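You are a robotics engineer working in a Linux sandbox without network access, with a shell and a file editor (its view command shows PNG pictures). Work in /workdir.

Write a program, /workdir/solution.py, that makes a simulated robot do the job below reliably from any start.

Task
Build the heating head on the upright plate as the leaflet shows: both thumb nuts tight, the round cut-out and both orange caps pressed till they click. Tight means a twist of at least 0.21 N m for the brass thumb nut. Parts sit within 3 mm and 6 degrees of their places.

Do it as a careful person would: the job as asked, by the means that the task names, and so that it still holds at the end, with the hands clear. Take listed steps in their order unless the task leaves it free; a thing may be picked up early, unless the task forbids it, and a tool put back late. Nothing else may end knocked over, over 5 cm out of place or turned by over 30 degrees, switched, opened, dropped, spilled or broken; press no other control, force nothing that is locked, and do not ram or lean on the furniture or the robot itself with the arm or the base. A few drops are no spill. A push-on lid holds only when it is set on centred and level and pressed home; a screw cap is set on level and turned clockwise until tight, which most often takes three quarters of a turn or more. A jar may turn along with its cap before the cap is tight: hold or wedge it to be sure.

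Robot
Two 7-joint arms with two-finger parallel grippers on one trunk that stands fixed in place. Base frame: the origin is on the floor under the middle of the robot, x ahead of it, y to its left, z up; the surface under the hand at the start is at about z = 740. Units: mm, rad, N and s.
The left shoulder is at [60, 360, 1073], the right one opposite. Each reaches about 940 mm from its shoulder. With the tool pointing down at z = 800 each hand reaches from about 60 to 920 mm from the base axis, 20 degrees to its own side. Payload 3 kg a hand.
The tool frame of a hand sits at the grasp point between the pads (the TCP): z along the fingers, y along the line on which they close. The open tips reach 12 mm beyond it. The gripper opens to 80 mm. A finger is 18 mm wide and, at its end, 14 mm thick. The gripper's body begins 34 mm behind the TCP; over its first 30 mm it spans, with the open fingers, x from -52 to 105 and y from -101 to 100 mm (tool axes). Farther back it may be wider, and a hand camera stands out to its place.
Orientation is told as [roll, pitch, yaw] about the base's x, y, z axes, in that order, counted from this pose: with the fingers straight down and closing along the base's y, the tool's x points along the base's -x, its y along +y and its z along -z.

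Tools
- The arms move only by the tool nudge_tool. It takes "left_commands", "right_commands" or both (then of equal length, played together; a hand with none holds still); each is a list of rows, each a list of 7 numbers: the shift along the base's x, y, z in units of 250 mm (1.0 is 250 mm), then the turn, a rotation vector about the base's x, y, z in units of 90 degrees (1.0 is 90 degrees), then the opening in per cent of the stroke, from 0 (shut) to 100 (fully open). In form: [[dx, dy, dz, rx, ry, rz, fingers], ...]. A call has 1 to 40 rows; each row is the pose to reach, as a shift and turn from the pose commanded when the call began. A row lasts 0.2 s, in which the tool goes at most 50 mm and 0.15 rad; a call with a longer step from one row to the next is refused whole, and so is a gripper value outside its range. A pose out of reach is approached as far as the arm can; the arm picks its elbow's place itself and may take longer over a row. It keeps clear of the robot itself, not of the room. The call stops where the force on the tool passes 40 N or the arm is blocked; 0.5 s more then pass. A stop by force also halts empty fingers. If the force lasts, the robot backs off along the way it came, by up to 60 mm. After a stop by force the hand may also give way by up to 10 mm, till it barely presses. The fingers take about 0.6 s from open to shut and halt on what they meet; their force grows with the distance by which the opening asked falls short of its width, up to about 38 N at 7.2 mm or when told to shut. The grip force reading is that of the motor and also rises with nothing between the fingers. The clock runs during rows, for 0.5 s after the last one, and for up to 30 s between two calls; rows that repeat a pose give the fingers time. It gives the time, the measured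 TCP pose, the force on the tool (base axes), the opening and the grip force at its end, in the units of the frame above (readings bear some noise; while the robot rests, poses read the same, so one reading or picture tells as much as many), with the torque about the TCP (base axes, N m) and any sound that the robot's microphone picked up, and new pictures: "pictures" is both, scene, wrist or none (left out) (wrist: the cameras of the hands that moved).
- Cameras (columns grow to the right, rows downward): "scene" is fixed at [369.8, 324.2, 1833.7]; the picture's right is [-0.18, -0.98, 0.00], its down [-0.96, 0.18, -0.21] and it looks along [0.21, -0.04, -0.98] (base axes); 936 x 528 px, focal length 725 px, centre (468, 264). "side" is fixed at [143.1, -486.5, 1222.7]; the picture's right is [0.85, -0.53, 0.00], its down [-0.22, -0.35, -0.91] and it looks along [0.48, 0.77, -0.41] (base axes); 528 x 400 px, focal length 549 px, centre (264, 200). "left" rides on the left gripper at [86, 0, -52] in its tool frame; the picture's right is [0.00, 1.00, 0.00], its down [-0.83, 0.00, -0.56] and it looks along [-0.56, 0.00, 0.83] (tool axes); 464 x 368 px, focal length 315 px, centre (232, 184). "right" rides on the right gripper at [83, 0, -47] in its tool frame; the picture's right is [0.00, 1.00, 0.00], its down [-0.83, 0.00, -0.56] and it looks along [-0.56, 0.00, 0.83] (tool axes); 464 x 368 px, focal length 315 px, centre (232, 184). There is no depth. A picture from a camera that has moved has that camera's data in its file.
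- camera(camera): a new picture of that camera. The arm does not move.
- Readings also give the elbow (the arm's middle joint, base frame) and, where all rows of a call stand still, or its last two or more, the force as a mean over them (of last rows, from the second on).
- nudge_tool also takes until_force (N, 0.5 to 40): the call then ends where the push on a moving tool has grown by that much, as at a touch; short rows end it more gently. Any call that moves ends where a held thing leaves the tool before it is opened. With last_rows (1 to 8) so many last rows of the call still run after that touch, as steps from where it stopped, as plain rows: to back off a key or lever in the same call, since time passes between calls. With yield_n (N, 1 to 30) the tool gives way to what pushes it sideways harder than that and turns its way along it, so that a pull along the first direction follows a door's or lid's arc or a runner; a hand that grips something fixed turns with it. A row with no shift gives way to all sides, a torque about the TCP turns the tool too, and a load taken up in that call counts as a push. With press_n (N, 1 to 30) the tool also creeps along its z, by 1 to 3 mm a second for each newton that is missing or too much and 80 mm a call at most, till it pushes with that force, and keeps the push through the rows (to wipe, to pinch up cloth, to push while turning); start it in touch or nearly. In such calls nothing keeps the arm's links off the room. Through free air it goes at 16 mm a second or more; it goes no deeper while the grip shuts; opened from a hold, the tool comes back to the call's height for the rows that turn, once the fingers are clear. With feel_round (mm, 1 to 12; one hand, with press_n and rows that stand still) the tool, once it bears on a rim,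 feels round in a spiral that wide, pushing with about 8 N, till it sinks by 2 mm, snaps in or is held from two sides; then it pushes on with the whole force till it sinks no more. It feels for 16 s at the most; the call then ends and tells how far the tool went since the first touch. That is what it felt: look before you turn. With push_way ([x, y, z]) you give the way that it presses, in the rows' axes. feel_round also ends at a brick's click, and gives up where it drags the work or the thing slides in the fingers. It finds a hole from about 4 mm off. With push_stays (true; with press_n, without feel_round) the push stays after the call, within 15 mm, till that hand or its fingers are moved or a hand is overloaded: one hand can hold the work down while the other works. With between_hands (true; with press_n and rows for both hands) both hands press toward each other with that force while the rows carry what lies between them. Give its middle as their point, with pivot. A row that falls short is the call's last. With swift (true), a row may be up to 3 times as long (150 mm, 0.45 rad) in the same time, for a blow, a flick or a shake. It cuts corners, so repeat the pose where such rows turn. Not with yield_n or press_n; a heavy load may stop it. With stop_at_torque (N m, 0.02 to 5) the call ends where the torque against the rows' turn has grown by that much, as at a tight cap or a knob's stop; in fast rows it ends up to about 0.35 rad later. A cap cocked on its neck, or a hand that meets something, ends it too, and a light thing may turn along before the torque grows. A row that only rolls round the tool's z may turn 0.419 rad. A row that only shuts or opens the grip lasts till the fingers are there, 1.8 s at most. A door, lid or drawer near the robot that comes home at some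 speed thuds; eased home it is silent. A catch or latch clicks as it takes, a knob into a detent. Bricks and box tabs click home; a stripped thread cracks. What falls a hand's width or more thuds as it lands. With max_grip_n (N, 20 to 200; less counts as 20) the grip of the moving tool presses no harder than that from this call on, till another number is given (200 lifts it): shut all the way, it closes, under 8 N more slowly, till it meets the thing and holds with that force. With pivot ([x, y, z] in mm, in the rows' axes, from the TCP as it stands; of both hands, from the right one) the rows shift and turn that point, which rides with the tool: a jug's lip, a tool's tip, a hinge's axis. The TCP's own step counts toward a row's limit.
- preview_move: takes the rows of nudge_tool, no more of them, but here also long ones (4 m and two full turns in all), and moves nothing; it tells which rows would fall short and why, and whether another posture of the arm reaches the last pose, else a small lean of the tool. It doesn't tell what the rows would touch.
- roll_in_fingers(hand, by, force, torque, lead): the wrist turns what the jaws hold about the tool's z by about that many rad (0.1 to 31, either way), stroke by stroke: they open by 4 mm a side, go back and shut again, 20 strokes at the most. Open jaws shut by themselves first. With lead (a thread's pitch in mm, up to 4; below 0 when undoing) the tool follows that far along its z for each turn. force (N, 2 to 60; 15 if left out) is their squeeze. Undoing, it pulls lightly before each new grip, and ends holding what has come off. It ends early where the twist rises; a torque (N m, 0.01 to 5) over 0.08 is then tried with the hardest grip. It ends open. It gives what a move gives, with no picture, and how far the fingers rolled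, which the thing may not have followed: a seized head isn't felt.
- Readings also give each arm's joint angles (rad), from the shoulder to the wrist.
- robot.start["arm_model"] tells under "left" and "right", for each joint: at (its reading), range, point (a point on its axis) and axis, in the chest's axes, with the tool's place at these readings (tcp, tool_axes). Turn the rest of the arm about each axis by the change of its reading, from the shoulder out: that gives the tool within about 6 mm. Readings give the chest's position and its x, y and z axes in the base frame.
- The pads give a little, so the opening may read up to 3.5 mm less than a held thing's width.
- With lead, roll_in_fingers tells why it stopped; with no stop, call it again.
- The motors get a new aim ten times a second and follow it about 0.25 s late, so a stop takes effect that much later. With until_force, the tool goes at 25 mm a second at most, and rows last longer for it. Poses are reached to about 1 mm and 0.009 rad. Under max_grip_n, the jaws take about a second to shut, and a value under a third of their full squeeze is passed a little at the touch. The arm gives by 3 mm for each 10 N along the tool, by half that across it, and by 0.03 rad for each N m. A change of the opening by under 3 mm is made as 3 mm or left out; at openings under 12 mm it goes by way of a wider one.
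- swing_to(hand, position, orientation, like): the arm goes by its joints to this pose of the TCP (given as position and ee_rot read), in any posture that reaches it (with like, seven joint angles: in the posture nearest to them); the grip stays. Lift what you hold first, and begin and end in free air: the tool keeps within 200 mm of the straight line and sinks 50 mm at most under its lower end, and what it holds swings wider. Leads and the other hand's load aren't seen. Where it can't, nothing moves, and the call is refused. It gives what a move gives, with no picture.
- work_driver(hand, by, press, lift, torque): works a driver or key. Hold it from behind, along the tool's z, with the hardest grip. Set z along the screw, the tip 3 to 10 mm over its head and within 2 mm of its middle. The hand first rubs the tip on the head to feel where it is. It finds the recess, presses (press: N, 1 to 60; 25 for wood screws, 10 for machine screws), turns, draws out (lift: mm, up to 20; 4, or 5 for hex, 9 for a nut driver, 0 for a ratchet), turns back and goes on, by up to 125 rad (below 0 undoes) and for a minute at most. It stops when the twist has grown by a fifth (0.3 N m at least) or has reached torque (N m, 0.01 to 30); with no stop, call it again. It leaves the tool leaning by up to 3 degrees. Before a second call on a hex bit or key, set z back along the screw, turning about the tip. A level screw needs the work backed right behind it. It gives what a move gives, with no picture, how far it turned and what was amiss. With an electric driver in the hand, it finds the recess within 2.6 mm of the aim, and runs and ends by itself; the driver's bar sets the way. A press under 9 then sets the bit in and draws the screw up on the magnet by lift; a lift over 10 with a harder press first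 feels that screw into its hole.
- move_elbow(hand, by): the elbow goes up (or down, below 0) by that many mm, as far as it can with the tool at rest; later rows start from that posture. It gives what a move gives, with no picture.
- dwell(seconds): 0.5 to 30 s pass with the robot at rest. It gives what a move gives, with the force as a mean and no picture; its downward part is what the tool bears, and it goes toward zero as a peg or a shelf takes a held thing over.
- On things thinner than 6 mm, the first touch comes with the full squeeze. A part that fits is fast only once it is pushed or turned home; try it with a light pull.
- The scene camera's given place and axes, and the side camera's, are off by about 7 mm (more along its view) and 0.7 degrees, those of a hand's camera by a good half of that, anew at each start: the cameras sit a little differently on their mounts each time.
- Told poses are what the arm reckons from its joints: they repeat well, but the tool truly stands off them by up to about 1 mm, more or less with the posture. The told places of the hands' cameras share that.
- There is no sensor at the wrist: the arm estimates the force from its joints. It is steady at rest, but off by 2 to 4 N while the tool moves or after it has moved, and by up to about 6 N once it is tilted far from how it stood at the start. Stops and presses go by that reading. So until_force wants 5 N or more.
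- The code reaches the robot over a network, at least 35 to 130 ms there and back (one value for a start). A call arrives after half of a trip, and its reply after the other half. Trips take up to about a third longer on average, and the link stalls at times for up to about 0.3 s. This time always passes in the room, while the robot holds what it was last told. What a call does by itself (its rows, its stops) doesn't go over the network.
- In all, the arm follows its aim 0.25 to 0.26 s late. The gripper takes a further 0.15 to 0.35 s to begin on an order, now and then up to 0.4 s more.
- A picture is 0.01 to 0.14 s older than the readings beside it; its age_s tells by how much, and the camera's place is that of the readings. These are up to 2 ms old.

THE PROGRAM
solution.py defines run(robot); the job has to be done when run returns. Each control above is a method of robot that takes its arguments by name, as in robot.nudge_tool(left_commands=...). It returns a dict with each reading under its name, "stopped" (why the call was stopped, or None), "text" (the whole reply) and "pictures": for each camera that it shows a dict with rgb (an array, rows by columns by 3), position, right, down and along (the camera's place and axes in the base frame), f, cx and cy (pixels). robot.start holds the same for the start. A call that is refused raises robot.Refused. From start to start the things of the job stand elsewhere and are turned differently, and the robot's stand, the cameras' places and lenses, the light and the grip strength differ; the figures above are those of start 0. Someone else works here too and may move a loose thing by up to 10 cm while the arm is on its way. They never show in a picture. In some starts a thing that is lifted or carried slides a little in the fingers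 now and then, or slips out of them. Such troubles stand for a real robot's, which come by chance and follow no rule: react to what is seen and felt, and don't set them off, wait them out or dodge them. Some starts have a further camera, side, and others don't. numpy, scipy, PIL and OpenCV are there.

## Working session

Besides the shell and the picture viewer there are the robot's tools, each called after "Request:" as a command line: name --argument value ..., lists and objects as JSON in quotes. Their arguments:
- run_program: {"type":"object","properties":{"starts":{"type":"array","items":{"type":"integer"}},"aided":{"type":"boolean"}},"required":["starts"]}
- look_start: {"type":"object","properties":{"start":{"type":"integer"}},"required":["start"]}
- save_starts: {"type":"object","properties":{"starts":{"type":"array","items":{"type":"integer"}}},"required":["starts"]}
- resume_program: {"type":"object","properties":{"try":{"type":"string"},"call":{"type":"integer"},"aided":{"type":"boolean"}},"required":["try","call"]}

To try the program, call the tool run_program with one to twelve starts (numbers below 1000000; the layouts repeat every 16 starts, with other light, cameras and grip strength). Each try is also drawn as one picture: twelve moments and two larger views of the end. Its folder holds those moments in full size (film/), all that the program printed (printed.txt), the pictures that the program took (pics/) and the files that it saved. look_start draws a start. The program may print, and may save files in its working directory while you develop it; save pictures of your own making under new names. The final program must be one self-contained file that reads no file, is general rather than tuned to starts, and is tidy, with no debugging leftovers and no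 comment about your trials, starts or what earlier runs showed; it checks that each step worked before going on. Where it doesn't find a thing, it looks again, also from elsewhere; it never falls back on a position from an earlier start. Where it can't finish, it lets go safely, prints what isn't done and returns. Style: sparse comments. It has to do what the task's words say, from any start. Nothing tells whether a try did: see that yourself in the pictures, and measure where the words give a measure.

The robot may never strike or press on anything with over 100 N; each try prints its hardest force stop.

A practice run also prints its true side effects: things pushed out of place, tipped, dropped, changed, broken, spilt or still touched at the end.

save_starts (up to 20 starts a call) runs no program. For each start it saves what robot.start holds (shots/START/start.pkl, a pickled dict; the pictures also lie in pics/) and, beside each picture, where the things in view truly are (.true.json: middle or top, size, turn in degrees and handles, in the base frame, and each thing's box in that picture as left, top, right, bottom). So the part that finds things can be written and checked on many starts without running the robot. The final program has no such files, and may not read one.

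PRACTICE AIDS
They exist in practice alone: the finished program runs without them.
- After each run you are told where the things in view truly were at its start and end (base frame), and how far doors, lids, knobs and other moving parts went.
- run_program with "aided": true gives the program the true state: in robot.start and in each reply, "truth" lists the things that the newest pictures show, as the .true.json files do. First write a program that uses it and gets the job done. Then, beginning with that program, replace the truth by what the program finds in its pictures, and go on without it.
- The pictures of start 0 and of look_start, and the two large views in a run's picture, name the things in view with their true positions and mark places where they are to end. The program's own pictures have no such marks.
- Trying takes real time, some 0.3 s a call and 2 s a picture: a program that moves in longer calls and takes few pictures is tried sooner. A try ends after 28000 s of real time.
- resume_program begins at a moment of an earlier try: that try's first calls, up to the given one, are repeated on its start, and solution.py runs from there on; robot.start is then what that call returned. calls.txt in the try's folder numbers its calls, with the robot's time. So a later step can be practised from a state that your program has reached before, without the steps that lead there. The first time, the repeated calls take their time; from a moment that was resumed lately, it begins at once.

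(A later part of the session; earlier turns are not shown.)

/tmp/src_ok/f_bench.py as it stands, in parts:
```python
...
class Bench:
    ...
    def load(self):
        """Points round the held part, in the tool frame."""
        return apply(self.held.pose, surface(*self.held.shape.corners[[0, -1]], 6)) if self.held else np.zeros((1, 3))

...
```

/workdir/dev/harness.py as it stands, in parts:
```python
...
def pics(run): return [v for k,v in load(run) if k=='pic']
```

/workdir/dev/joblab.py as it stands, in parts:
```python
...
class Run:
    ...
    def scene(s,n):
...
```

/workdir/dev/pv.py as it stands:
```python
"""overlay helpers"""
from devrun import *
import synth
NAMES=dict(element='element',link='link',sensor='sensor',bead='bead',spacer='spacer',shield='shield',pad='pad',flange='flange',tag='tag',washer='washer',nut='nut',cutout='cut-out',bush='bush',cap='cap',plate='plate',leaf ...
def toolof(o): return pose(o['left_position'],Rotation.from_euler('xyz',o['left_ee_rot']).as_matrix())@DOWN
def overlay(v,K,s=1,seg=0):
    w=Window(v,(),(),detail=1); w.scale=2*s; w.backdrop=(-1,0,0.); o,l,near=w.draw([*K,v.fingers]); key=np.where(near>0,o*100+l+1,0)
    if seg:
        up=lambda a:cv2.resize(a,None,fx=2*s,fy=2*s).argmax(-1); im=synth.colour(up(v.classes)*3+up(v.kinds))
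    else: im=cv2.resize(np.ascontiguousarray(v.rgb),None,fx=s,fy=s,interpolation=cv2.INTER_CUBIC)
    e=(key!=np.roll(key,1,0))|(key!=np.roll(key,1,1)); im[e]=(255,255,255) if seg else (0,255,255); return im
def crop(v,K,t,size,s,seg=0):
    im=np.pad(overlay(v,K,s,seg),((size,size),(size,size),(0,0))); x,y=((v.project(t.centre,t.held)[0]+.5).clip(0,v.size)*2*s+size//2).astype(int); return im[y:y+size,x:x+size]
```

Request:
run_program --starts '[224,225,227,230,231,232,234,239]' --aided true

```text
start 224: the program ran to its end; ended at 2307 s after 1124 calls; force stops 0; side effects: none; picture: runs/040_start224/film.png
truly, at the start (base frame, mm): hairpin heating element middle [632.0, 525.0, 804.0], turned -90.0 degrees; brass heat sensor middle [522.0, 412.0, 763.0], turned 21.0 degrees; red thermal link middle [477.0, 520.0, 758.0], turned 118.0 degrees; blue ceramic bead middle [684.0, 158.0, 746.0], turned -140.0 degrees; steel spacer middle [758.0, 261.0, 749.0], turned -62.0 degrees; white ceramic bush middle [574.0, 503.0, 775.0], turned -90.0 degrees; blue ceramic bead middle [655.0, -138.0, 746.0], turned -8.0 degrees; steel spacer middle [642.0, 156.0, 757.0], turned 92.0 degrees; white ceramic bush middle [574.0, 463.0, 775.0], turned -90.0 degrees; steel heat shield middle [722.0, 548.0, 746.0], turned -91.0 degrees; brown insulating pad middle [571.0, 252.0, 745.0], turned 95.0 degrees; black flange middle [744.0, 29.0, 746.0], turned 40.0 degrees; yellow earth tag middle [605.0, 83.0, 753.0], turned -102.0 degrees; steel washer middle [632.0, 38.0, 749.0], turned -94.0 degrees; brass thumb nut middle [507.0, -9.0, 747.0], turned -165.0 degrees; orange terminal cap middle [714.0, 417.0, 746.0], turned -75.0 degrees
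truly, at the end (base frame, mm): hairpin heating element middle [655.0, 300.0, 852.0], turned -90.0 degrees; brass heat sensor middle [655.0, 263.0, 847.0], turned 55.0 degrees; red thermal link middle [655.0, 336.0, 850.0], turned -170.0 degrees; blue ceramic bead middle [655.0, 318.0, 863.0], turned -125.0 degrees; steel spacer middle [655.0, 244.0, 863.0], turned -159.0 degrees; white ceramic bush middle [656.0, 318.0, 895.0], turned 93.0 degrees; blue ceramic bead middle [655.0, 280.0, 862.0], turned 30.0 degrees; steel spacer middle [655.0, 355.0, 863.0], turned 117.0 degrees; white ceramic bush middle [656.0, 280.0, 895.0], turned 141.0 degrees; steel heat shield middle [655.0, 300.0, 868.0], turned -90.0 degrees; brown insulating pad middle [655.0, 300.0, 879.0], turned 90.0 degrees; black flange middle [655.0, 299.0, 890.0], turned 90.0 degrees; yellow earth tag middle [639.0, 355.0, 899.0], turned -89.0 degrees; brass thumb nut middle [655.0, 356.0, 903.0], turned -180.0 degrees; orange terminal cap middle [655.0, 318.0, 914.0], turned 96.0 degrees; brass thumb nut middle [655.0, 244.0, 903.0], turned -34.0 degrees
END calls 1124 t 2307.1 cpu 306 276:the spacer is no longer where it was

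start 225: the program ran to its end; ended at 2176 s after 1036 calls; force stops 0; side effects: none; picture: runs/040_start225/film.png
truly, at the start (base frame, mm): hairpin heating element middle [682.0, 575.0, 804.0], turned -90.0 degrees; brass heat sensor middle [817.0, 524.0, 763.0], turned -62.0 degrees; red thermal link middle [671.0, 338.0, 768.0], turned -91.0 degrees; blue ceramic bead middle [661.0, 128.0, 754.0], turned 41.0 degrees; steel spacer middle [625.0, -43.0, 749.0], turned 22.0 degrees; white ceramic bush middle [624.0, 553.0, 775.0], turned -90.0 degrees; blue ceramic bead middle [530.0, 327.0, 746.0], turned 107.0 degrees; steel spacer middle [604.0, 265.0, 749.0], turned 174.0 degrees; white ceramic bush middle [624.0, 513.0, 775.0], turned -90.0 degrees; steel heat shield middle [702.0, 817.0, 746.0], turned 163.0 degrees; brown insulating pad middle [789.0, 195.0, 745.0], turned 176.0 degrees; black flange middle [829.0, 54.0, 746.0], turned -6.0 degrees; yellow earth tag middle [668.0, 160.0, 753.0], turned -88.0 degrees; steel washer middle [689.0, 85.0, 749.0], turned -79.0 degrees; brass thumb nut middle [829.0, 274.0, 747.0], turned -84.0 degrees; orange terminal cap middle [516.0, 582.0, 746.0], turned 54.0 degrees
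truly, at the end (base frame, mm): hairpin heating element middle [705.0, 351.0, 852.0], turned -90.0 degrees; brass heat sensor middle [705.0, 314.0, 847.0], turned -82.0 degrees; red thermal link middle [705.0, 387.0, 850.0], turned 160.0 degrees; blue ceramic bead middle [704.0, 331.0, 862.0], turned 50.0 degrees; steel spacer middle [705.0, 295.0, 863.0], turned 118.0 degrees; white ceramic bush middle [705.0, 369.0, 895.0], turned 90.0 degrees; blue ceramic bead middle [705.0, 370.0, 863.0], turned 109.0 degrees; steel spacer middle [705.0, 407.0, 863.0], turned -174.0 degrees; white ceramic bush middle [705.0, 331.0, 895.0], turned -171.0 degrees; steel heat shield middle [705.0, 350.0, 868.0], turned 90.0 degrees; brown insulating pad middle [705.0, 351.0, 879.0], turned -90.0 degrees; black flange middle [705.0, 351.0, 890.0], turned -90.0 degrees; yellow earth tag middle [690.0, 407.0, 899.0], turned -90.0 degrees; brass thumb nut middle [705.0, 406.0, 903.0], turned 175.0 degrees; orange terminal cap middle [705.0, 331.0, 914.0], turned 163.0 degrees; brass thumb nut middle [705.0, 294.0, 903.0], turned -92.0 degrees
END calls 1036 t 2176.4 cpu 299

start 227: the program ran to its end; ended at 2134 s after 1029 calls; force stops 0; side effects: none; picture: runs/040_start227/film.png
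truly, at the start (base frame, mm): hairpin heating element middle [582.0, 475.0, 804.0], turned -90.0 degrees; brass heat sensor middle [458.0, 307.0, 763.0], turned 140.0 degrees; red thermal link middle [741.0, 524.0, 758.0], turned 176.0 degrees; blue ceramic bead middle [752.0, 387.0, 746.0], turned -148.0 degrees; steel spacer middle [442.0, -28.0, 749.0], turned -60.0 degrees; white ceramic bush middle [524.0, 453.0, 775.0], turned -90.0 degrees; blue ceramic bead middle [739.0, 141.0, 746.0], turned -36.0 degrees; steel spacer middle [536.0, -128.0, 749.0], turned 2.0 degrees; white ceramic bush middle [524.0, 413.0, 775.0], turned -90.0 degrees; steel heat shield middle [715.0, 301.0, 746.0], turned -77.0 degrees; brown insulating pad middle [418.0, 169.0, 745.0], turned 72.0 degrees; black flange middle [707.0, 0.0, 746.0], turned 137.0 degrees; yellow earth tag middle [562.0, 33.0, 753.0], turned -96.0 degrees; steel washer middle [586.0, -14.0, 749.0], turned -107.0 degrees; brass thumb nut middle [476.0, -139.0, 747.0], turned 2.0 degrees; orange terminal cap middle [595.0, 672.0, 746.0], turned -84.0 degrees
truly, at the end (base frame, mm): hairpin heating element middle [605.0, 250.0, 852.0], turned -90.0 degrees; brass heat sensor middle [605.0, 213.0, 847.0], turned 93.0 degrees; red thermal link middle [605.0, 287.0, 850.0], turned -81.0 degrees; blue ceramic bead middle [604.0, 231.0, 862.0], turned 159.0 degrees; steel spacer middle [605.0, 195.0, 863.0], turned -40.0 degrees; white ceramic bush middle [605.0, 269.0, 895.0], turned -50.0 degrees; blue ceramic bead middle [604.0, 269.0, 863.0], turned -39.0 degrees; steel spacer middle [604.0, 306.0, 863.0], turned 48.0 degrees; white ceramic bush middle [605.0, 231.0, 895.0], turned -74.0 degrees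; steel heat shield middle [604.0, 251.0, 868.0], turned -90.0 degrees; brown insulating pad middle [605.0, 250.0, 879.0], turned 91.0 degrees; black flange middle [605.0, 250.0, 890.0], turned 90.0 degrees; yellow earth tag middle [590.0, 306.0, 899.0], turned -89.0 degrees; steel washer middle [604.0, 194.0, 895.0], turned -91.0 degrees; brass thumb nut middle [605.0, 194.0, 903.0], turned -130.0 degrees; orange terminal cap middle [605.0, 269.0, 914.0], turned 84.0 degrees
END calls 1029 t 2133.8 cpu 271

start 230: the program ran to its end; ended at 2942 s after 1344 calls; force stops 1, the hardest at 40 N; side effects: none; picture: runs/040_start230/film.png
truly, at the start (base frame, mm): hairpin heating element middle [582.0, 675.0, 804.0], turned -90.0 degrees; brass heat sensor middle [510.0, 578.0, 763.0], turned -166.0 degrees; red thermal link middle [470.0, 552.0, 758.0], turned -129.0 degrees; blue ceramic bead middle [636.0, 591.0, 746.0], turned 65.0 degrees; steel spacer middle [382.0, 215.0, 749.0], turned -137.0 degrees; white ceramic bush middle [524.0, 653.0, 775.0], turned -90.0 degrees; blue ceramic bead middle [688.0, 501.0, 746.0], turned 135.0 degrees; steel spacer middle [463.0, 159.0, 749.0], turned -81.0 degrees; white ceramic bush middle [524.0, 613.0, 775.0], turned -90.0 degrees; steel heat shield middle [641.0, 892.0, 746.0], turned 99.0 degrees; brown insulating pad middle [407.0, 403.0, 745.0], turned -12.0 degrees; black flange middle [727.0, 289.0, 746.0], turned 108.0 degrees; yellow earth tag middle [552.0, 263.0, 757.0], turned -96.0 degrees; steel washer middle [546.0, 187.0, 749.0], turned -115.0 degrees; brass thumb nut middle [632.0, 106.0, 747.0], turned 81.0 degrees; orange terminal cap middle [745.0, 689.0, 746.0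], turned -85.0 degrees
truly, at the end (base frame, mm): hairpin heating element middle [605.0, 449.0, 852.0], turned -90.0 degrees; brass heat sensor middle [605.0, 413.0, 847.0], turned -165.0 degrees; red thermal link middle [606.0, 487.0, 850.0], turned -128.0 degrees; blue ceramic bead middle [606.0, 431.0, 862.0], turned -40.0 degrees; steel spacer middle [605.0, 395.0, 863.0], turned -128.0 degrees; white ceramic bush middle [605.0, 469.0, 895.0], turned 169.0 degrees; steel spacer middle [605.0, 506.0, 863.0], turned 158.0 degrees; white ceramic bush middle [605.0, 431.0, 895.0], turned -120.0 degrees; steel heat shield middle [605.0, 450.0, 868.0], turned 90.0 degrees; brown insulating pad middle [605.0, 449.0, 879.0], turned 90.0 degrees; black flange middle [605.0, 450.0, 890.0], turned 90.0 degrees; yellow earth tag middle [445.0, 155.0, 747.0], turned -166.0 degrees; steel washer middle [605.0, 394.0, 895.0], turned -75.0 degrees; brass thumb nut middle [605.0, 394.0, 903.0], turned 18.0 degrees; orange terminal cap middle [605.0, 430.0, 914.0], turned 35.0 degrees; brass thumb nut middle [605.0, 506.0, 901.0], turned -89.0 degrees
END calls 1345 t 2941.8 cpu 391 553:there is no room to take the tag | FAILED tag | 832:the nut missed its stud | 841:the nut missed its stud

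start 231: the program ran to its end; ended at 2213 s after 1070 calls; force stops 0; side effects: none; picture: runs/040_start231/film.png
truly, at the start (base frame, mm): hairpin heating element middle [632.0, 575.0, 804.0], turned -90.0 degrees; brass heat sensor middle [527.0, 714.0, 763.0], turned 76.0 degrees; red thermal link middle [692.0, 588.0, 758.0], turned -93.0 degrees; blue ceramic bead middle [518.0, 294.0, 746.0], turned 121.0 degrees; steel spacer middle [556.0, -62.0, 749.0], turned 178.0 degrees; white ceramic bush middle [574.0, 553.0, 775.0], turned -90.0 degrees; blue ceramic bead middle [498.0, 239.0, 746.0], turned 22.0 degrees; steel spacer middle [695.0, 137.0, 749.0], turned 151.0 degrees; white ceramic bush middle [574.0, 513.0, 775.0], turned -90.0 degrees; steel heat shield middle [828.0, 690.0, 746.0], turned -168.0 degrees; brown insulating pad middle [420.0, 350.0, 745.0], turned -50.0 degrees; black flange middle [773.0, 25.0, 746.0], turned 94.0 degrees; yellow earth tag middle [600.0, 133.0, 753.0], turned -91.0 degrees; steel washer middle [619.0, 72.0, 754.0], turned -83.0 degrees; brass thumb nut middle [786.0, 363.0, 747.0], turned 165.0 degrees; orange terminal cap middle [430.0, 551.0, 746.0], turned 150.0 degrees
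truly, at the end (base frame, mm): hairpin heating element middle [655.0, 350.0, 852.0], turned -90.0 degrees; brass heat sensor middle [655.0, 313.0, 847.0], turned 2.0 degrees; red thermal link middle [655.0, 386.0, 850.0], turned -57.0 degrees; blue ceramic bead middle [655.0, 369.0, 862.0], turned 126.0 degrees; steel spacer middle [654.0, 405.0, 863.0], turned 113.0 degrees; white ceramic bush middle [655.0, 331.0, 895.0], turned 112.0 degrees; blue ceramic bead middle [656.0, 331.0, 863.0], turned 27.0 degrees; steel spacer middle [655.0, 294.0, 863.0], turned 159.0 degrees; white ceramic bush middle [655.0, 369.0, 895.0], turned -155.0 degrees; steel heat shield middle [654.0, 349.0, 868.0], turned 90.0 degrees; brown insulating pad middle [654.0, 350.0, 879.0], turned -90.0 degrees; black flange middle [654.0, 350.0, 890.0], turned 90.0 degrees; yellow earth tag middle [639.0, 405.0, 899.0], turned -90.0 degrees; steel washer middle [656.0, 294.0, 895.0], turned 21.0 degrees; brass thumb nut middle [655.0, 294.0, 903.0], turned -18.0 degrees; orange terminal cap middle [655.0, 369.0, 914.0], turned -124.0 degrees
END calls 1070 t 2212.6 cpu 268

start 232: the program ran to its end; ended at 2223 s after 1065 calls; force stops 0; side effects: none; picture: runs/040_start232/film.png
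truly, at the start (base frame, mm): hairpin heating element middle [682.0, 625.0, 804.0], turned -90.0 degrees; brass heat sensor middle [756.0, 633.0, 763.0], turned -5.0 degrees; red thermal link middle [667.0, 813.0, 758.0], turned -1.0 degrees; blue ceramic bead middle [767.0, 544.0, 746.0], turned 69.0 degrees; steel spacer middle [699.0, -4.0, 749.0], turned 136.0 degrees; white ceramic bush middle [624.0, 603.0, 775.0], turned -90.0 degrees; blue ceramic bead middle [610.0, 290.0, 746.0], turned 75.0 degrees; steel spacer middle [613.0, 362.0, 749.0], turned -124.0 degrees; white ceramic bush middle [624.0, 563.0, 775.0], turned -90.0 degrees; steel heat shield middle [492.0, 673.0, 746.0], turned -92.0 degrees; brown insulating pad middle [530.0, 410.0, 745.0], turned 100.0 degrees; black flange middle [804.0, 413.0, 746.0], turned 91.0 degrees; yellow earth tag middle [646.0, 217.0, 760.0], turned -75.0 degrees; steel washer middle [666.0, 139.0, 749.0], turned -101.0 degrees; brass thumb nut middle [864.0, 123.0, 747.0], turned 71.0 degrees; orange terminal cap middle [787.0, 593.0, 746.0], turned 81.0 degrees
truly, at the end (base frame, mm): hairpin heating element middle [705.0, 400.0, 852.0], turned -90.0 degrees; brass heat sensor middle [705.0, 364.0, 847.0], turned -46.0 degrees; red thermal link middle [705.0, 437.0, 850.0], turned -31.0 degrees; blue ceramic bead middle [705.0, 419.0, 862.0], turned 61.0 degrees; steel spacer middle [705.0, 345.0, 863.0], turned 101.0 degrees; white ceramic bush middle [705.0, 381.0, 895.0], turned 137.0 degrees; blue ceramic bead middle [704.0, 381.0, 862.0], turned 83.0 degrees; steel spacer middle [705.0, 456.0, 863.0], turned -70.0 degrees; white ceramic bush middle [705.0, 419.0, 895.0], turned -174.0 degrees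; steel heat shield middle [705.0, 400.0, 868.0], turned -90.0 degrees; brown insulating pad middle [705.0, 400.0, 879.0], turned 90.0 degrees; black flange middle [705.0, 400.0, 890.0], turned 90.0 degrees; yellow earth tag middle [690.0, 456.0, 899.0], turned -90.0 degrees; brass thumb nut middle [705.0, 456.0, 903.0], turned -171.0 degrees; orange terminal cap middle [705.0, 381.0, 914.0], turned -27.0 degrees; brass thumb nut middle [705.0, 344.0, 903.0], turned -43.0 degrees
END calls 1065 t 2222.8 cpu 304

start 234: the program ran to its end; ended at 2105 s after 1014 calls; force stops 0; side effects: none; picture: runs/040_start234/film.png
truly, at the start (base frame, mm): hairpin heating element middle [582.0, 575.0, 804.0], turned -90.0 degrees; brass heat sensor middle [551.0, 413.0, 763.0], turned 148.0 degrees; red thermal link middle [581.0, 455.0, 758.0], turned 41.0 degrees; blue ceramic bead middle [737.0, 0.0, 746.0], turned 163.0 degrees; steel spacer middle [521.0, 311.0, 749.0], turned -62.0 degrees; white ceramic bush middle [524.0, 553.0, 775.0], turned -90.0 degrees; blue ceramic bead middle [476.0, 336.0, 746.0], turned 13.0 degrees; steel spacer middle [542.0, 2.0, 749.0], turned 74.0 degrees; white ceramic bush middle [524.0, 513.0, 775.0], turned -90.0 degrees; steel heat shield middle [684.0, 534.0, 746.0], turned -79.0 degrees; brown insulating pad middle [359.0, 285.0, 745.0], turned -27.0 degrees; black flange middle [412.0, 89.0, 746.0], turned -11.0 degrees; yellow earth tag middle [551.0, 171.0, 762.0], turned -87.0 degrees; steel washer middle [558.0, 118.0, 749.0], turned -105.0 degrees; brass thumb nut middle [720.0, 53.0, 747.0], turned 131.0 degrees; orange terminal cap middle [476.0, 532.0, 746.0], turned 122.0 degrees
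truly, at the end (base frame, mm): hairpin heating element middle [605.0, 349.0, 852.0], turned -90.0 degrees; brass heat sensor middle [605.0, 313.0, 847.0], turned 112.0 degrees; red thermal link middle [605.0, 386.0, 850.0], turned 23.0 degrees; blue ceramic bead middle [604.0, 330.0, 863.0], turned -157.0 degrees; steel spacer middle [605.0, 405.0, 863.0], turned -44.0 degrees; white ceramic bush middle [605.0, 331.0, 895.0], turned 95.0 degrees; blue ceramic bead middle [604.0, 368.0, 862.0], turned 61.0 degrees; steel spacer middle [605.0, 294.0, 863.0], turned -25.0 degrees; white ceramic bush middle [605.0, 369.0, 895.0], turned -85.0 degrees; steel heat shield middle [605.0, 350.0, 868.0], turned -91.0 degrees; brown insulating pad middle [604.0, 350.0, 879.0], turned 90.0 degrees; black flange middle [604.0, 350.0, 890.0], turned 90.0 degrees; yellow earth tag middle [590.0, 406.0, 899.0], turned -88.0 degrees; brass thumb nut middle [605.0, 294.0, 903.0], turned -55.0 degrees; orange terminal cap middle [605.0, 369.0, 914.0], turned -149.0 degrees; brass thumb nut middle [605.0, 406.0, 903.0], turned 87.0 degrees
END calls 1014 t 2105.0 cpu 271

start 239: the program ran to its end; ended at 2184 s after 1038 calls; force stops 1, the hardest at 40 N; side effects: none; picture: runs/040_start239/film.png
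truly, at the start (base frame, mm): hairpin heating element middle [582.0, 475.0, 804.0], turned -90.0 degrees; brass heat sensor middle [496.0, 350.0, 763.0], turned -154.0 degrees; red thermal link middle [366.0, 246.0, 758.0], turned 151.0 degrees; blue ceramic bead middle [740.0, 325.0, 746.0], turned 84.0 degrees; steel spacer middle [424.0, 316.0, 749.0], turned -107.0 degrees; white ceramic bush middle [524.0, 453.0, 775.0], turned -90.0 degrees; blue ceramic bead middle [540.0, -11.0, 754.0], turned 143.0 degrees; steel spacer middle [506.0, 308.0, 749.0], turned 24.0 degrees; white ceramic bush middle [524.0, 413.0, 775.0], turned -90.0 degrees; steel heat shield middle [691.0, 484.0, 746.0], turned -179.0 degrees; brown insulating pad middle [441.0, 199.0, 745.0], turned 34.0 degrees; black flange middle [695.0, 94.0, 746.0], turned -141.0 degrees; yellow earth tag middle [568.0, 56.0, 753.0], turned -79.0 degrees; steel washer middle [591.0, -29.0, 749.0], turned -90.0 degrees; brass thumb nut middle [443.0, -17.0, 747.0], turned 88.0 degrees; orange terminal cap middle [358.0, 332.0, 746.0], turned -29.0 degrees
truly, at the end (base frame, mm): hairpin heating element middle [605.0, 250.0, 852.0], turned -90.0 degrees; brass heat sensor middle [605.0, 214.0, 847.0], turned 180.0 degrees; red thermal link middle [605.0, 287.0, 850.0], turned -110.0 degrees; blue ceramic bead middle [604.0, 269.0, 862.0], turned 124.0 degrees; steel spacer middle [605.0, 307.0, 863.0], turned -1.0 degrees; white ceramic bush middle [605.0, 269.0, 895.0], turned -122.0 degrees; blue ceramic bead middle [605.0, 231.0, 862.0], turned 177.0 degrees; steel spacer middle [605.0, 195.0, 863.0], turned 117.0 degrees; white ceramic bush middle [605.0, 231.0, 895.0], turned 147.0 degrees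; steel heat shield middle [605.0, 250.0, 868.0], turned 90.0 degrees; brown insulating pad middle [605.0, 250.0, 879.0], turned 90.0 degrees; black flange middle [605.0, 251.0, 890.0], turned -90.0 degrees; yellow earth tag middle [590.0, 306.0, 899.0], turned -89.0 degrees; steel washer middle [605.0, 194.0, 895.0], turned 169.0 degrees; brass thumb nut middle [605.0, 194.0, 903.0], turned -37.0 degrees; orange terminal cap middle [605.0, 269.0, 914.0], turned 130.0 degrees
END calls 1038 t 2183.9 cpu 276
```

```bash
cd /workdir/dev; tail -3 n8.log; for r in ../runs/040_*; do echo $r leant $(grep -c leant $r/calls.log) tight $(grep -c "rose to the torque" $r/calls.log) snaps $(grep -c snap $r/calls.log) crack $(grep -c -i crack $r/calls.log) drag $(grep -c DRAG $r/calls.log); done; awk '/STEP 10/,/STEP 11/' ../runs/040_start230/calls.log | grep -E "^#" | grep -v "review.* - +\s*$" | cut -c1-190 | head -50
```

```text
0.67 step 23768 syn/real [[0.166, 0.0773], [0.0933, 0.0561]]
0.83 step 30979 syn/real [[0.1465, 0.0738], [0.0793, 0.0477]]
end 37375 [[0.1356, 0.0682], [0.0697, 0.0449]]
../runs/040_start224 leant 0 tight 4 snaps 3 crack 0 drag 0
../runs/040_start225 leant 0 tight 4 snaps 3 crack 0 drag 0
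../runs/040_start227 leant 0 tight 4 snaps 3 crack 0 drag 0
../runs/040_start230 leant 0 tight 7 snaps 3 crack 0 drag 1
../runs/040_start231 leant 0 tight 4 snaps 3 crack 0 drag 0
../runs/040_start232 leant 0 tight 4 snaps 3 crack 0 drag 1
../runs/040_start234 leant 0 tight 4 snaps 3 crack 0 drag 0
../runs/040_start239 leant 0 tight 4 snaps 3 crack 0 drag 0
# === STEP 10 tag call 355 cpu 121 mem 269
# review [358, 363] - tag:0.63[553.  263.1 757.3]t48 + tag:0.77[552.9 263.  756.3]t48 err[ 0.9  0.  -0.7]
# seize tag:0.77[552.8 262.9 756.2]t48 [-177, 0, -12] open 26 cost 16.5 firm False corr [-0.09, -0.09, -0.06]
# held 374 tag:0.34[13.5  1.3 12.2]t36 moved [-0.   0.2  1.9]r[-0.  -1.5  0.2]  err[-1.7 -0.3 -4.2]
# SET DOWN tag:0.34[13.5  1.3 12.2]t36 False
# review [382, 385] - tag:1.00[445.3 149.9 748.1]t36 + tag:0.36[441.1 154.1 746.3]t63 err[-3.9 -0.9 -0.7]
# review [388, 391] - tag:0.36[441.1 154.1 746.3]t63 + sensor:0.51[568.7 -16.4 747.8]t107 sensor:0.46[ 535.7 -146.   746.7]t88 tag:0.37[441.5 153.6 746.4]t61 err[-3.5 -1.4 -0.6]
# review [394, 397] - sensor:0.51[568.7 -16.4 747.8]t107 sensor:0.46[ 535.7 -146.   746.7]t88 + spacer:0.38[ 624.8 -168.1  748.1]t90 sensor:0.34[ 518.4 -106.9  763. ] link:0.34[ 585.3 -241.5
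# review [400, 403] - spacer:0.38[ 624.8 -168.1  748.1]t90 sensor:0.34[ 518.4 -106.9  763. ] link:0.34[ 575.3 -244.6  758.1]t164 + link:0.52[ 563.6 -171.   767.1]t164
# review [406] -  + 
# review [406, 409] -  + 
# review [406, 409, 412] -  + 
# review [409, 412, 415] -  + 
# review [412, 415, 418] -  + 
# review [415, 418, 422] -  + 
# review [418, 422, 426] -  + 
# review [422, 426, 429] -  + 
# review [426, 429, 432] -  + 
# review [429, 432, 435] -  + 
# review [432, 435, 438] -  + 
# review [435, 438, 441] -  + 
# review [438, 441, 444] -  + 
# review [441, 444, 447] -  + 
# review [444, 447, 450] -  + 
# review [447, 450, 453] -  + 
# review [450, 453, 456] -  + 
# review [453, 456, 459] -  + 
# review [456, 459, 462] -  + sensor:0.48[ 527.2 -208.4  746.8]t83
# review [465, 468] - link:0.34[ 585.3 -241.5  746.5]t90 link:0.52[ 563.6 -171.   767.1]t164 sensor:0.48[ 527.2 -208.4  746.8]t83 + link:0.45[ 561.1 -162.3  771.9]t173 spacer:0.41[ 680.5 -21
# review [459, 462, 471] -  + sensor:0.45[ 527.5 -204.2  746.8]t85
# review [462, 471, 474] -  + 
# review [471, 474, 477] - spacer:0.41[ 680.5 -216.3  748. ]t95 sensor:0.45[ 527.5 -204.2  746.8]t85 + 
# review [474, 477, 480] -  + 
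# review [477, 480, 484] -  + 
# review [480, 484, 488] -  + sensor:0.43[ 496.7 -130.6  749.2]t137
# review [491, 494] - sensor:0.43[ 496.7 -130.6  749.2]t137 + sensor:0.45[552.4 -31.8 759.6]t119 spacer:0.33[ 636.5 -142.6  748. ]t90
# review [497, 500] - sensor:0.45[552.4 -31.8 759.6]t119 spacer:0.33[ 636.5 -142.6  748. ]t90 + 
# review [484, 488, 503] -  + 
# review [488, 503, 510] -  + bush:0.53[ 657.7 -166.9  747.6]t90
# review [503, 510, 516] -  + 
# review [519, 522] - tag:0.37[441.5 153.6 746.4]t61 + 
# review [526] -  + 
# review [526, 529] -  + tag:0.44[435.5 126.2 745. ]
# review [532, 535] - tag:0.44[435.5 126.2 745. ] + 
# review [526, 529, 542] -  + tag:0.46[434.9 126.2 745. ]
# review [545, 553] - tag:0.46[434.9 126.2 745. ] + tag:0.50[441.1 154.1 747.3]t56 err[-3.9 -0.9  0.3]
# DRAG tag:0.50[441.1 154.1 747.3]t56
# SETBACK drag there is no room to take the tag
# review [557, 560] - tag:0.50[441.1 154.1 747.3]t56 + tag:0.46[450.7 128.6 744.6]t66
# review [563, 566] - tag:0.46[450.7 128.6 744.6]t66 + sensor:0.48[550.4   6.4 766. ]t114 sensor:0.39[576.8 -22.7 746.9]t89 tag:0.35[440.9 153.9 747.7]t53 err[-4.1 -1.1  0.7]
```

```bash
cd /workdir/dev; W=170 ./lg 040_start230 369 381; python3 rs.py 040_start230:363 040_start230:374 040_start230:382 040_start230:385 040_start230:391 040_start230:553; python3 - <<'E'
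from devrun import *
P={v['n']:v for v in harness.pics('040_start230')}
for n in (363,374,382,391,553): print(n,[ {k:x[k] for k in ('centre','size','yaw','tilt')} for x in P[n]['truth'] if x['name'].endswith('tag')])
E
cat rs.py | head -20 | cut -c1-200
```

```text
# seize tag:0.77[552.8 262.9 756.2]t48 [-177, 0, -12] open 26 cost 16.5 firm False corr [-0.09, -0.09, -0.06]
370 1r d=(0.0 -0.1 -8.0) g=25.5  -> (539.0 263.6 787.8) F(0.1 -1.8 0.0) w=25.7 tz=0.01 
371 9r d=(0.1 -0.0 -21.9) g=25.5 uf=6 -> (539.5 263.3 766.0) F(0.1 -0.4 2.2) w=25.7 tz=0.00 
372 2r d=(0.0 0.0 0.0) g=0.0  -> (539.3 261.1 766.5) F(0.0 -3.9 0.6) w=9.3 tz=-0.21 
373 5r d=(0.0 0.0 30.0) g=0.0  -> (538.8 263.6 795.9) F(-0.2 -1.9 -1.0) w=9.3 tz=0.03 
# held 374 tag:0.34[13.5  1.3 12.2]t36 moved [-0.   0.2  1.9]r[-0.  -1.5  0.2]  err[-1.7 -0.3 -4.2]
# SET DOWN tag:0.34[13.5  1.3 12.2]t36 False
375 17r d=(-92.0 -126.9 20.2) g=0.0  -> (447.2 136.2 816.8) F(-0.2 -1.3 -0.5) w=9.3 tz=0.11 
376 3r d=(0.0 0.1 -40.5) g=0.0  -> (446.9 136.6 775.9) F(-1.3 -2.3 1.9) w=9.3 tz=0.10 
377 8r d=(0.0 0.0 -15.7) g=0.0 uf=6 -> (447.5 136.5 760.2) F(-0.4 -0.8 2.4) w=9.3 tz=0.12 
378 2r d=(0.0 0.0 0.0) g=19.3  -> (447.5 136.5 760.1) F(-0.4 -0.9 2.5) w=19.4 tz=0.14 
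379 5r d=(0.0 0.0 45.0) g=19.3  -> (447.2 136.8 804.8) F(-0.7 -2.1 -0.9) w=19.4 tz=0.02 
380 3r d=(0.7 -7.8 15.3) g=19.3  -> (448.0 128.6 821.0) F(-0.3 -2.6 -1.2) w=19.4 tz=-0.07 
381 2r d=(0.0 0.0 -0.1) g=19.3  -> (447.9 128.7 820.6) F(-0.3 -2.7 -1.2) w=19.4 tz=-0.07 
363 [{'centre': [552.0, 263.0, 757.0], 'size': [16.0, 46.0, 10.0], 'yaw': -96.0, 'tilt': 50}]
374 [{'centre': [554.0, 266.0, 788.0], 'size': [16.0, 46.0, 10.0], 'yaw': 54.0, 'tilt': 101}]
382 [{'centre': [445.0, 155.0, 747.0], 'size': [16.0, 46.0, 10.0], 'yaw': -166.0, 'tilt': 103}]
391 [{'centre': [445.0, 155.0, 747.0], 'size': [16.0, 46.0, 10.0], 'yaw': -166.0, 'tilt': 103}]
553 [{'centre': [445.0, 155.0, 747.0], 'size': [16.0, 46.0, 10.0], 'yaw': -166.0, 'tilt': 103}]
"""rs.py run:n run:n ... : picture over labels"""
from rv import *
cols=[]
for a in sys.argv[1:]:
    run,n=a.split(':'); v,K=view_of(harness.load(run,False),int(n)); cols.append(np.vstack([pv.overlay(v,K,1,seg=g) for g in(0,1)]))
cv2.imwrite('/workdir/v/a.png',np.hstack(cols)[...,::-1])
```

View /workdir/v/a.png

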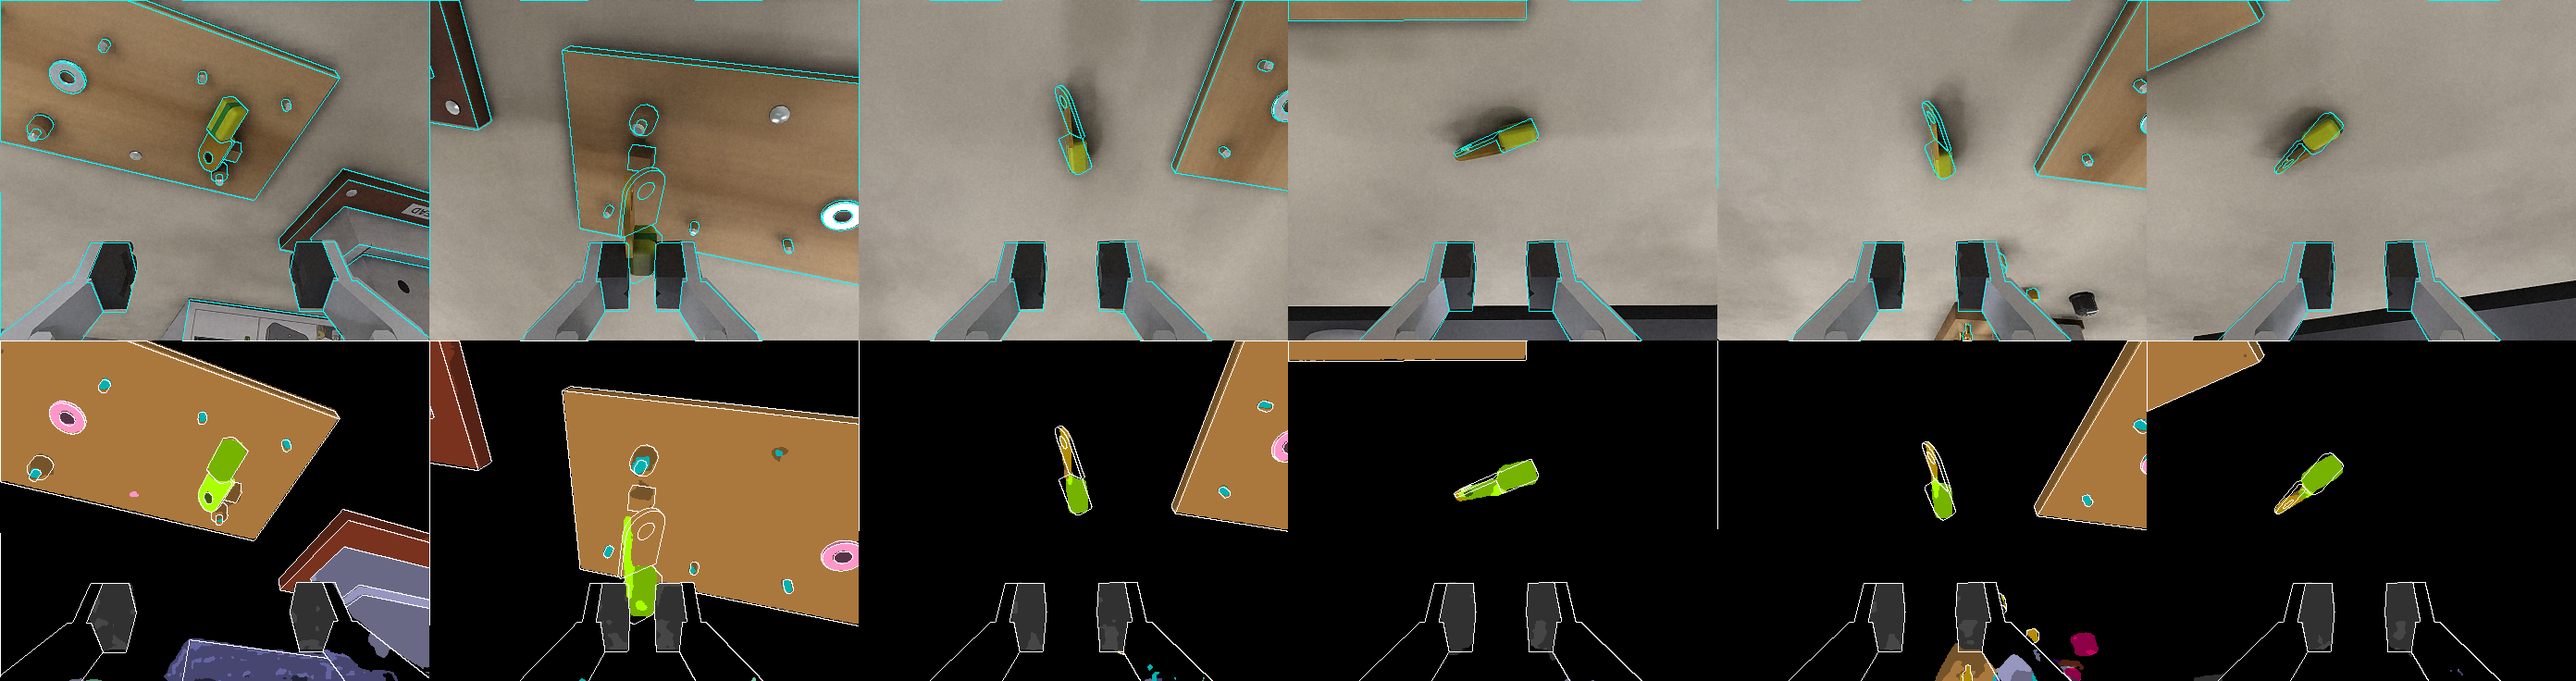

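```bash
cd /workdir/dev; grep -n "HOLDS\[\|TOPPLES" ../src/*.py | cut -c1-190; python3 - <<'E'
import json,glob
for s in range(16):
    f=glob.glob(f'/workdir/shots/{s}/pics/*scene.true.json')
    T=json.load(open(f[0])); T=T if isinstance(T,list) else T.get('things',T)
    print(s,[(x['name'][-6:],x['centre'][2],x['tilt']) for x in T if x['name'].endswith(('tag','washer'))])
E
grep -h "seize tag" ../runs/0[234]*/calls.log | grep -E "\]t[0-9]" | cut -c1-110
```

```text
../src/d_plan.py:216:TOPPLES, TWO_STAGES = 20 * DEG, 11.0
../src/d_plan.py:243:    hold, axis = HOLDS[thing.name], thing.pose[:3, 2]
../src/d_plan.py:270:    hold = HOLDS[thing.name]
../src/d_plan.py:279:    costs = np.where(tilt < TOPPLES, 3 + 12 * tilt + 0.6 * fall, TWO_STAGES + stays_over * (thing.pose[2, 2] < -0.5))
../src/d_plan.py:288:    hold, best = HOLDS[thing.name], None
../src/d_plan.py:322:    hold = HOLDS[name]
../src/d_plan.py:360:    nearest = np.clip(upright, *np.multiply(PITCH_RANGE, 1.8 if HOLDS[part.name].across is X else 1))
../src/d_plan.py:361:    if part.firm and (abs(upright - nearest) < TOPPLES or abs(wrap(upright - pitch)) > 120 * DEG):
../src/d_plan.py:386:    offsets = (0, -55, 55) if HOLDS[part.name].across is X else (0,)
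../src/g_job.py:94:        part.firm = grasp.firm and -4.5 < arm.width - HOLDS[part.name].width < 1.5
../src/g_job.py:150:        if not part.firm or lean > (65 * DEG if part.name in RACK_STEPS else HOLDS[part.name].lean + 8 * DEG):
0 [('th tag', 753.0, 0), ('washer', 749.0, 0)]
1 [('th tag', 753.0, 0), ('washer', 749.0, 0)]
2 [('th tag', 753.0, 0), ('washer', 749.0, 0)]
3 [('th tag', 753.0, 0), ('washer', 749.0, 0)]
4 [('th tag', 753.0, 0), ('washer', 749.0, 0)]
5 [('th tag', 758.0, 51), ('washer', 749.0, 0)]
6 [('th tag', 757.0, 50), ('washer', 749.0, 0)]
7 [('th tag', 753.0, 0), ('washer', 754.0, 49)]
8 [('th tag', 760.0, 18), ('washer', 749.0, 0)]
9 [('th tag', 761.0, 21), ('washer', 749.0, 0)]
10 [('th tag', 762.0, 23), ('washer', 749.0, 0)]
11 [('th tag', 753.0, 0), ('washer', 749.0, 0)]
12 [('th tag', 763.0, 0), ('washer', 749.0, 0)]
13 [('th tag', 753.0, 0), ('washer', 749.0, 0)]
14 [('th tag', 753.0, 0), ('washer', 749.0, 0)]
15 [('th tag', 753.0, 0), ('washer', 749.0, 0)]
# seize tag:0.96[653.6 113.8 756.2]t50 [6, 0, 12] open 26 cost 15.9 firm False corr [0.35, 0.08, 0.33]
# seize tag:1.13[539.5 130.  744.1]t4 [59, 0, 0] open 26 cost 0.1 firm True corr [0.11, 0.25, -0.63]
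# seize tag:0.99[552.5 263.3 756.8]t51 [-8, -10, 12] open 26 cost 16.4 firm False corr [-0.03, -0.14, -0.1]
# seize tag:1.05[553.1 262.3 756.1]t41 [174, 0, -12] open 26 cost 18.3 firm False corr [-0.0, 0.03, -0.17]
# seize tag:1.13[550.2 172.8 760.9]t21 [-174, 10, 0] open 26 cost 2.2 firm True corr [0.15, 0.01, 0.12]
# seize tag:1.09[552.4 171.5 761.1]t22 [-177, 30, 0] open 26 cost 1.9 firm True corr [0.31, -0.14, -0.16]
# seize tag:0.84[647.1 216.6 759.1]t18 [-165, 10, 0] open 26 cost 2.9 firm True corr [0.2, 0.11, 0.03]
# seize tag:0.77[551.2 173.5 755.8]t171 [-172, 40, 0] open 26 cost 19.4 firm True corr [0.28, 0.16, 0.17]
# seize tag:1.06[552.1 263.3 755.7]t46 [-2, -5, 8] open 26 cost 15.9 firm False corr [0.12, -0.02, -0.03]
# seize tag:1.06[517.3 273.2 755.1]t21 [-79, 0, 7] open 26 cost 5.0 firm True corr [0.03, 0.19, 0.05]
# seize tag:1.11[551.5 171.4 760.8]t23 [-177, 30, 0] open 26 cost 2.8 firm True corr [0.1, -0.14, -0.12]
# seize tag:0.97[606.  161.8 750.3]t16 [-180, -20, 0] open 26 cost 3.3 firm True corr [-0.25, 0.05, -0.11]
# seize tag:0.99[645.9 218.1 759.8]t17 [16, -10, 0] open 26 cost 1.0 firm True corr [0.05, 0.81, -0.78]
# seize tag:0.99[550.2 174.  760.9]t21 [-174, 10, 0] open 26 cost 2.3 firm True corr [-0.58, 1.31, 0.56]
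# seize tag:0.74[653.3 113.8 756.5]t50 [-178, 1, -10] open 26 cost 16.0 firm False corr [-0.17, -0.08, -0.15]
# seize tag:0.83[550.4 173.7 760. ]t21 [-174, 30, 0] open 26 cost 3.1 firm True corr [0.31, 0.15, -0.08]
# seize tag:0.83[444.7 171.7 739.4]t169 [-90, 40, 0] open 26 cost 20.7 firm True corr [-0.03, 0.05, 0.22]
# seize tag:0.80[667.  160.  748.2]t166 [-177, 40, 0] open 26 cost 20.6 firm True corr [0.1, 0.07, 0.11]
# seize tag:0.82[561.9  33.2 748. ]t168 [-5, 0, 0] open 26 cost 19.0 firm True corr [0.24, -0.09, 0.24]
# seize tag:0.77[552.8 262.9 756.2]t48 [-177, 0, -12] open 26 cost 16.5 firm False corr [-0.09, -0.09, -0.06]
# seize tag:0.81[599.  133.3 748. ]t168 [180, 40, 0] open 26 cost 19.2 firm True corr [0.28, -0.04, 0.32]
# seize tag:0.75[647.2 217.4 754.7]t175 [-166, 40, 0] open 22 cost 20.5 firm True corr [0.35, 0.03, 0.33]
# seize tag:0.81[551.3 170.2 760.5]t22 [-176, 30, 0] open 26 cost 2.4 firm True corr [0.63, -0.08, 0.18]
```

```bash
cd /workdir/dev; for r in 225 227 232; do awk '/STEP 10/,/STEP 11/' ../runs/040_start$r/calls.log | grep -E "^#" | grep -v "^# head" | cut -c1-150 | head -9; done; cat findtest.py | cut -c1-240; sed -n 1,14p rv.py | cut -c1-240
```

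```text
# === STEP 10 tag call 373 cpu 146 mem 271
# review [376, 379] - tag:0.77[667.9 159.9 753.1] + tag:0.80[666.9 159.9 748.1]t167 err[-1.1 -0.1 -4.9]
# seize tag:0.80[667.  160.  748.2]t166 [-177, 40, 0] open 26 cost 20.6 firm True corr [0.1, 0.07, 0.11]
# held 387 tag:0.89[ 5.9  0.3 25.5]t128 moved [ 0.4  0.9 -1.1]r[ 0.1  0.8 -0.1]  err[-1.3 -0.6 -3.7]
# SET DOWN tag:0.89[ 5.9  0.3 25.5]t128 False
# review [395, 400] - tag:1.00[545.1 159.7 743.7]t167 + tag:0.90[544.6 160.4 745. ] err[-0.4  0.4  0. ]
# seize tag:0.90[544.5 160.6 744.9] [-91, 0, 0] open 26 cost 0.0 firm True corr [-0.08, 0.16, -0.15]
# held 408 tag:0.89[13.6 -0.1  9. ] moved [ 0.  -0.1  0.4]r[-0.   0.4  0.2]  err[-0.5  0.7 -0.9]
# insert tag (0, 56.0, 40) [-180, -1, 0]
# === STEP 10 tag call 336 cpu 114 mem 270
# review [339, 342] - tag:0.70[562.2  33.3 753.1] + tag:0.82[561.6  33.3 747.8]t168 err[-0.4  0.3 -5.2]
# seize tag:0.82[561.9  33.2 748. ]t168 [-5, 0, 0] open 26 cost 19.0 firm True corr [0.24, -0.09, 0.24]
# held 350 tag:0.74[-13.   -0.3  11.7]t167 moved [ 0.  -0.3 -1.7]r[-0.1  0.9  0.5]  err[-0.4  0.2 -3.4]
# SET DOWN tag:0.74[-13.   -0.3  11.7]t167 True
# review [358, 361] - tag:1.00[444.9  55.6 757.4]t121 + tag:0.90[442.4  55.9 744.9] err[ 0.4 -0.1 -0.1]
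# seize tag:0.90[442.4  55.9 744.7] [179, 0, 0] open 26 cost 0.0 firm True corr [-0.01, -0.01, -0.27]
# held 369 tag:0.87[13.6 -0.2  8. ] moved [-0.2 -0.2 -0.4]r[-0.3  1.2  0.3]  err[-0.  -0.3 -0.3]
# insert tag (0, 56.0, 40) [-180, -2, 0]
# === STEP 10 tag call 348 cpu 145 mem 271
# review [351, 354] - tag:0.73[646.4 217.7 760. ]t18 + tag:0.75[646.8 217.4 754.3]t174 err[ 0.8  0.4 -5.7]
# seize tag:0.75[647.2 217.4 754.7]t175 [-166, 40, 0] open 22 cost 20.5 firm True corr [0.35, 0.03, 0.33]
# held 364 tag:0.88[ 1.7  0.5 17.9]t142 moved [-0.7  0.1  1.6]r[-0.6 -2.8  0.8]  err[ 1.1  0.2 -6.5]
# SET DOWN tag:0.88[ 1.7  0.5 17.9]t142 False
# review [372, 378] - tag:1.00[544.8 214.7 745.5]t177 + tag:0.87[544.4 215.9 744.9] err[ 0.4 -0.1 -0.1]
# seize tag:0.87[544.3 215.8 744.6] [-75, 0, 0] open 26 cost 0.0 firm True corr [-0.06, -0.09, -0.38]
# held 386 tag:0.89[13.9  0.1  7.9] moved [-0.2  0.1 -0.2]r[-0.2  0.   0.3]  err[ 0.1 -0.  -0.9]
# insert tag (0, 56.0, 40) [-180, -1, -1]
"""findtest.py CHEAT RUN..: finds the dropped element in single views and pairs"""
from devrun import *
import rv,pv
C=CLASSES.index
def short(x): return [k for k,v in pv.NAMES.items() if x['name'].endswith(v)][0]
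for run in sys.argv[2:]:
    L=harness.load(run,False); pics={v['n']:v for k,v in L if k=='pic'}; name,P,_=pickle.load(open(f'/workdir/runs/{run}/extra.pkl','rb'))[0]; T=Thing(name,P); c=T.centre
    ns=[n for n,p in pics.items() if any(short(x)==name and norm(c-x['centre'])<2.5 for x in p.get('truth') or [])]
    def show(n):
        p=pics[n]; l=(c-p['position'])@np.transpose([p['right'],p['down'],p['along']]); return max(abs(l[0]/l[2])/.6,abs(l[1]/l[2])/.45)<1 and l[2]>0
    ns=[n for n in ns if show(n)][:6]; V=[]
    for n in ns:
        v,K=rv.view_of(L,n)
        if int(sys.argv[1]):
            Q=v.classes.astype(int); t=Q[...,[C('flange'),C('clutter'),C('tube')]].sum(-1); Q[...,[C('flange'),C('clutter')]]=0; Q[...,C('tube')]=t
            t=Q[...,[C('cutout'),C('spacer'),C('washer'),C('rod')]].sum(-1); Q[...,[C('cutout'),C('spacer'),C('washer')]]=0; Q[...,C('rod')]=t*.6; v.classes=Q.clip(0,255).astype('u1')
        V.append(v)
    K=[t for t in K if t.name not in HOLDS or t.score>.7 and t.name!=name and norm(t.centre-c)>40]; out=[]; t0=time.process_time()
    for vs in [V[i:i+1] for i in range(0,len(V),2)]+[V[i:i+2] for i in range(0,len(V)-1,2)]:
        f=Search(vs,K).find(name); out.append(f'{f[0].score:.2f}/{norm(f[0].centre-c):.0f}/{angle_between(f[0].pose[:3,2],P[:3,2])/DEG:.0f}' if f else '-')
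    print(run,f't{tilt(T):.0f}',out,f'{time.process_time()-t0:.1f}s')
"""rv.py RUN n1,n2,.. [name] : overlay of the logged state on views (rgb over seg); name -> crops round that thing"""
from devrun import *
import pv
from lib import sheet
def state_for(L,n):
    S=[v for k,v in L if k=='state']; c=[s for s in S if n in s['views']]
    return c[-1] if c else ([s for s in S if s['n']>=n] or S[-1:])[0]
def view_of(L,n,st=None):
    p=[v for k,v in L if k=='pic' and v['n']==n][0]; st=st or state_for(L,n)
    if 'rgb' not in p: p['rgb']=cv2.imdecode(np.frombuffer(p['png'],np.uint8),1)[...,::-1].copy()
    T=pv.toolof(p['last']); m=Camera(p,T); m.pose=st['mount']; m.gains=st['gains']; v=View(p,T,p['last']['left_width'],m); v.rgb=p['rgb']; v.n=n; v.truth=p.get('truth')
    K=[]
    for nm,P,h,sc,_ in st['things']: t=Thing(nm,P,h); t.score=sc; K.append(t)
    return v,K
```

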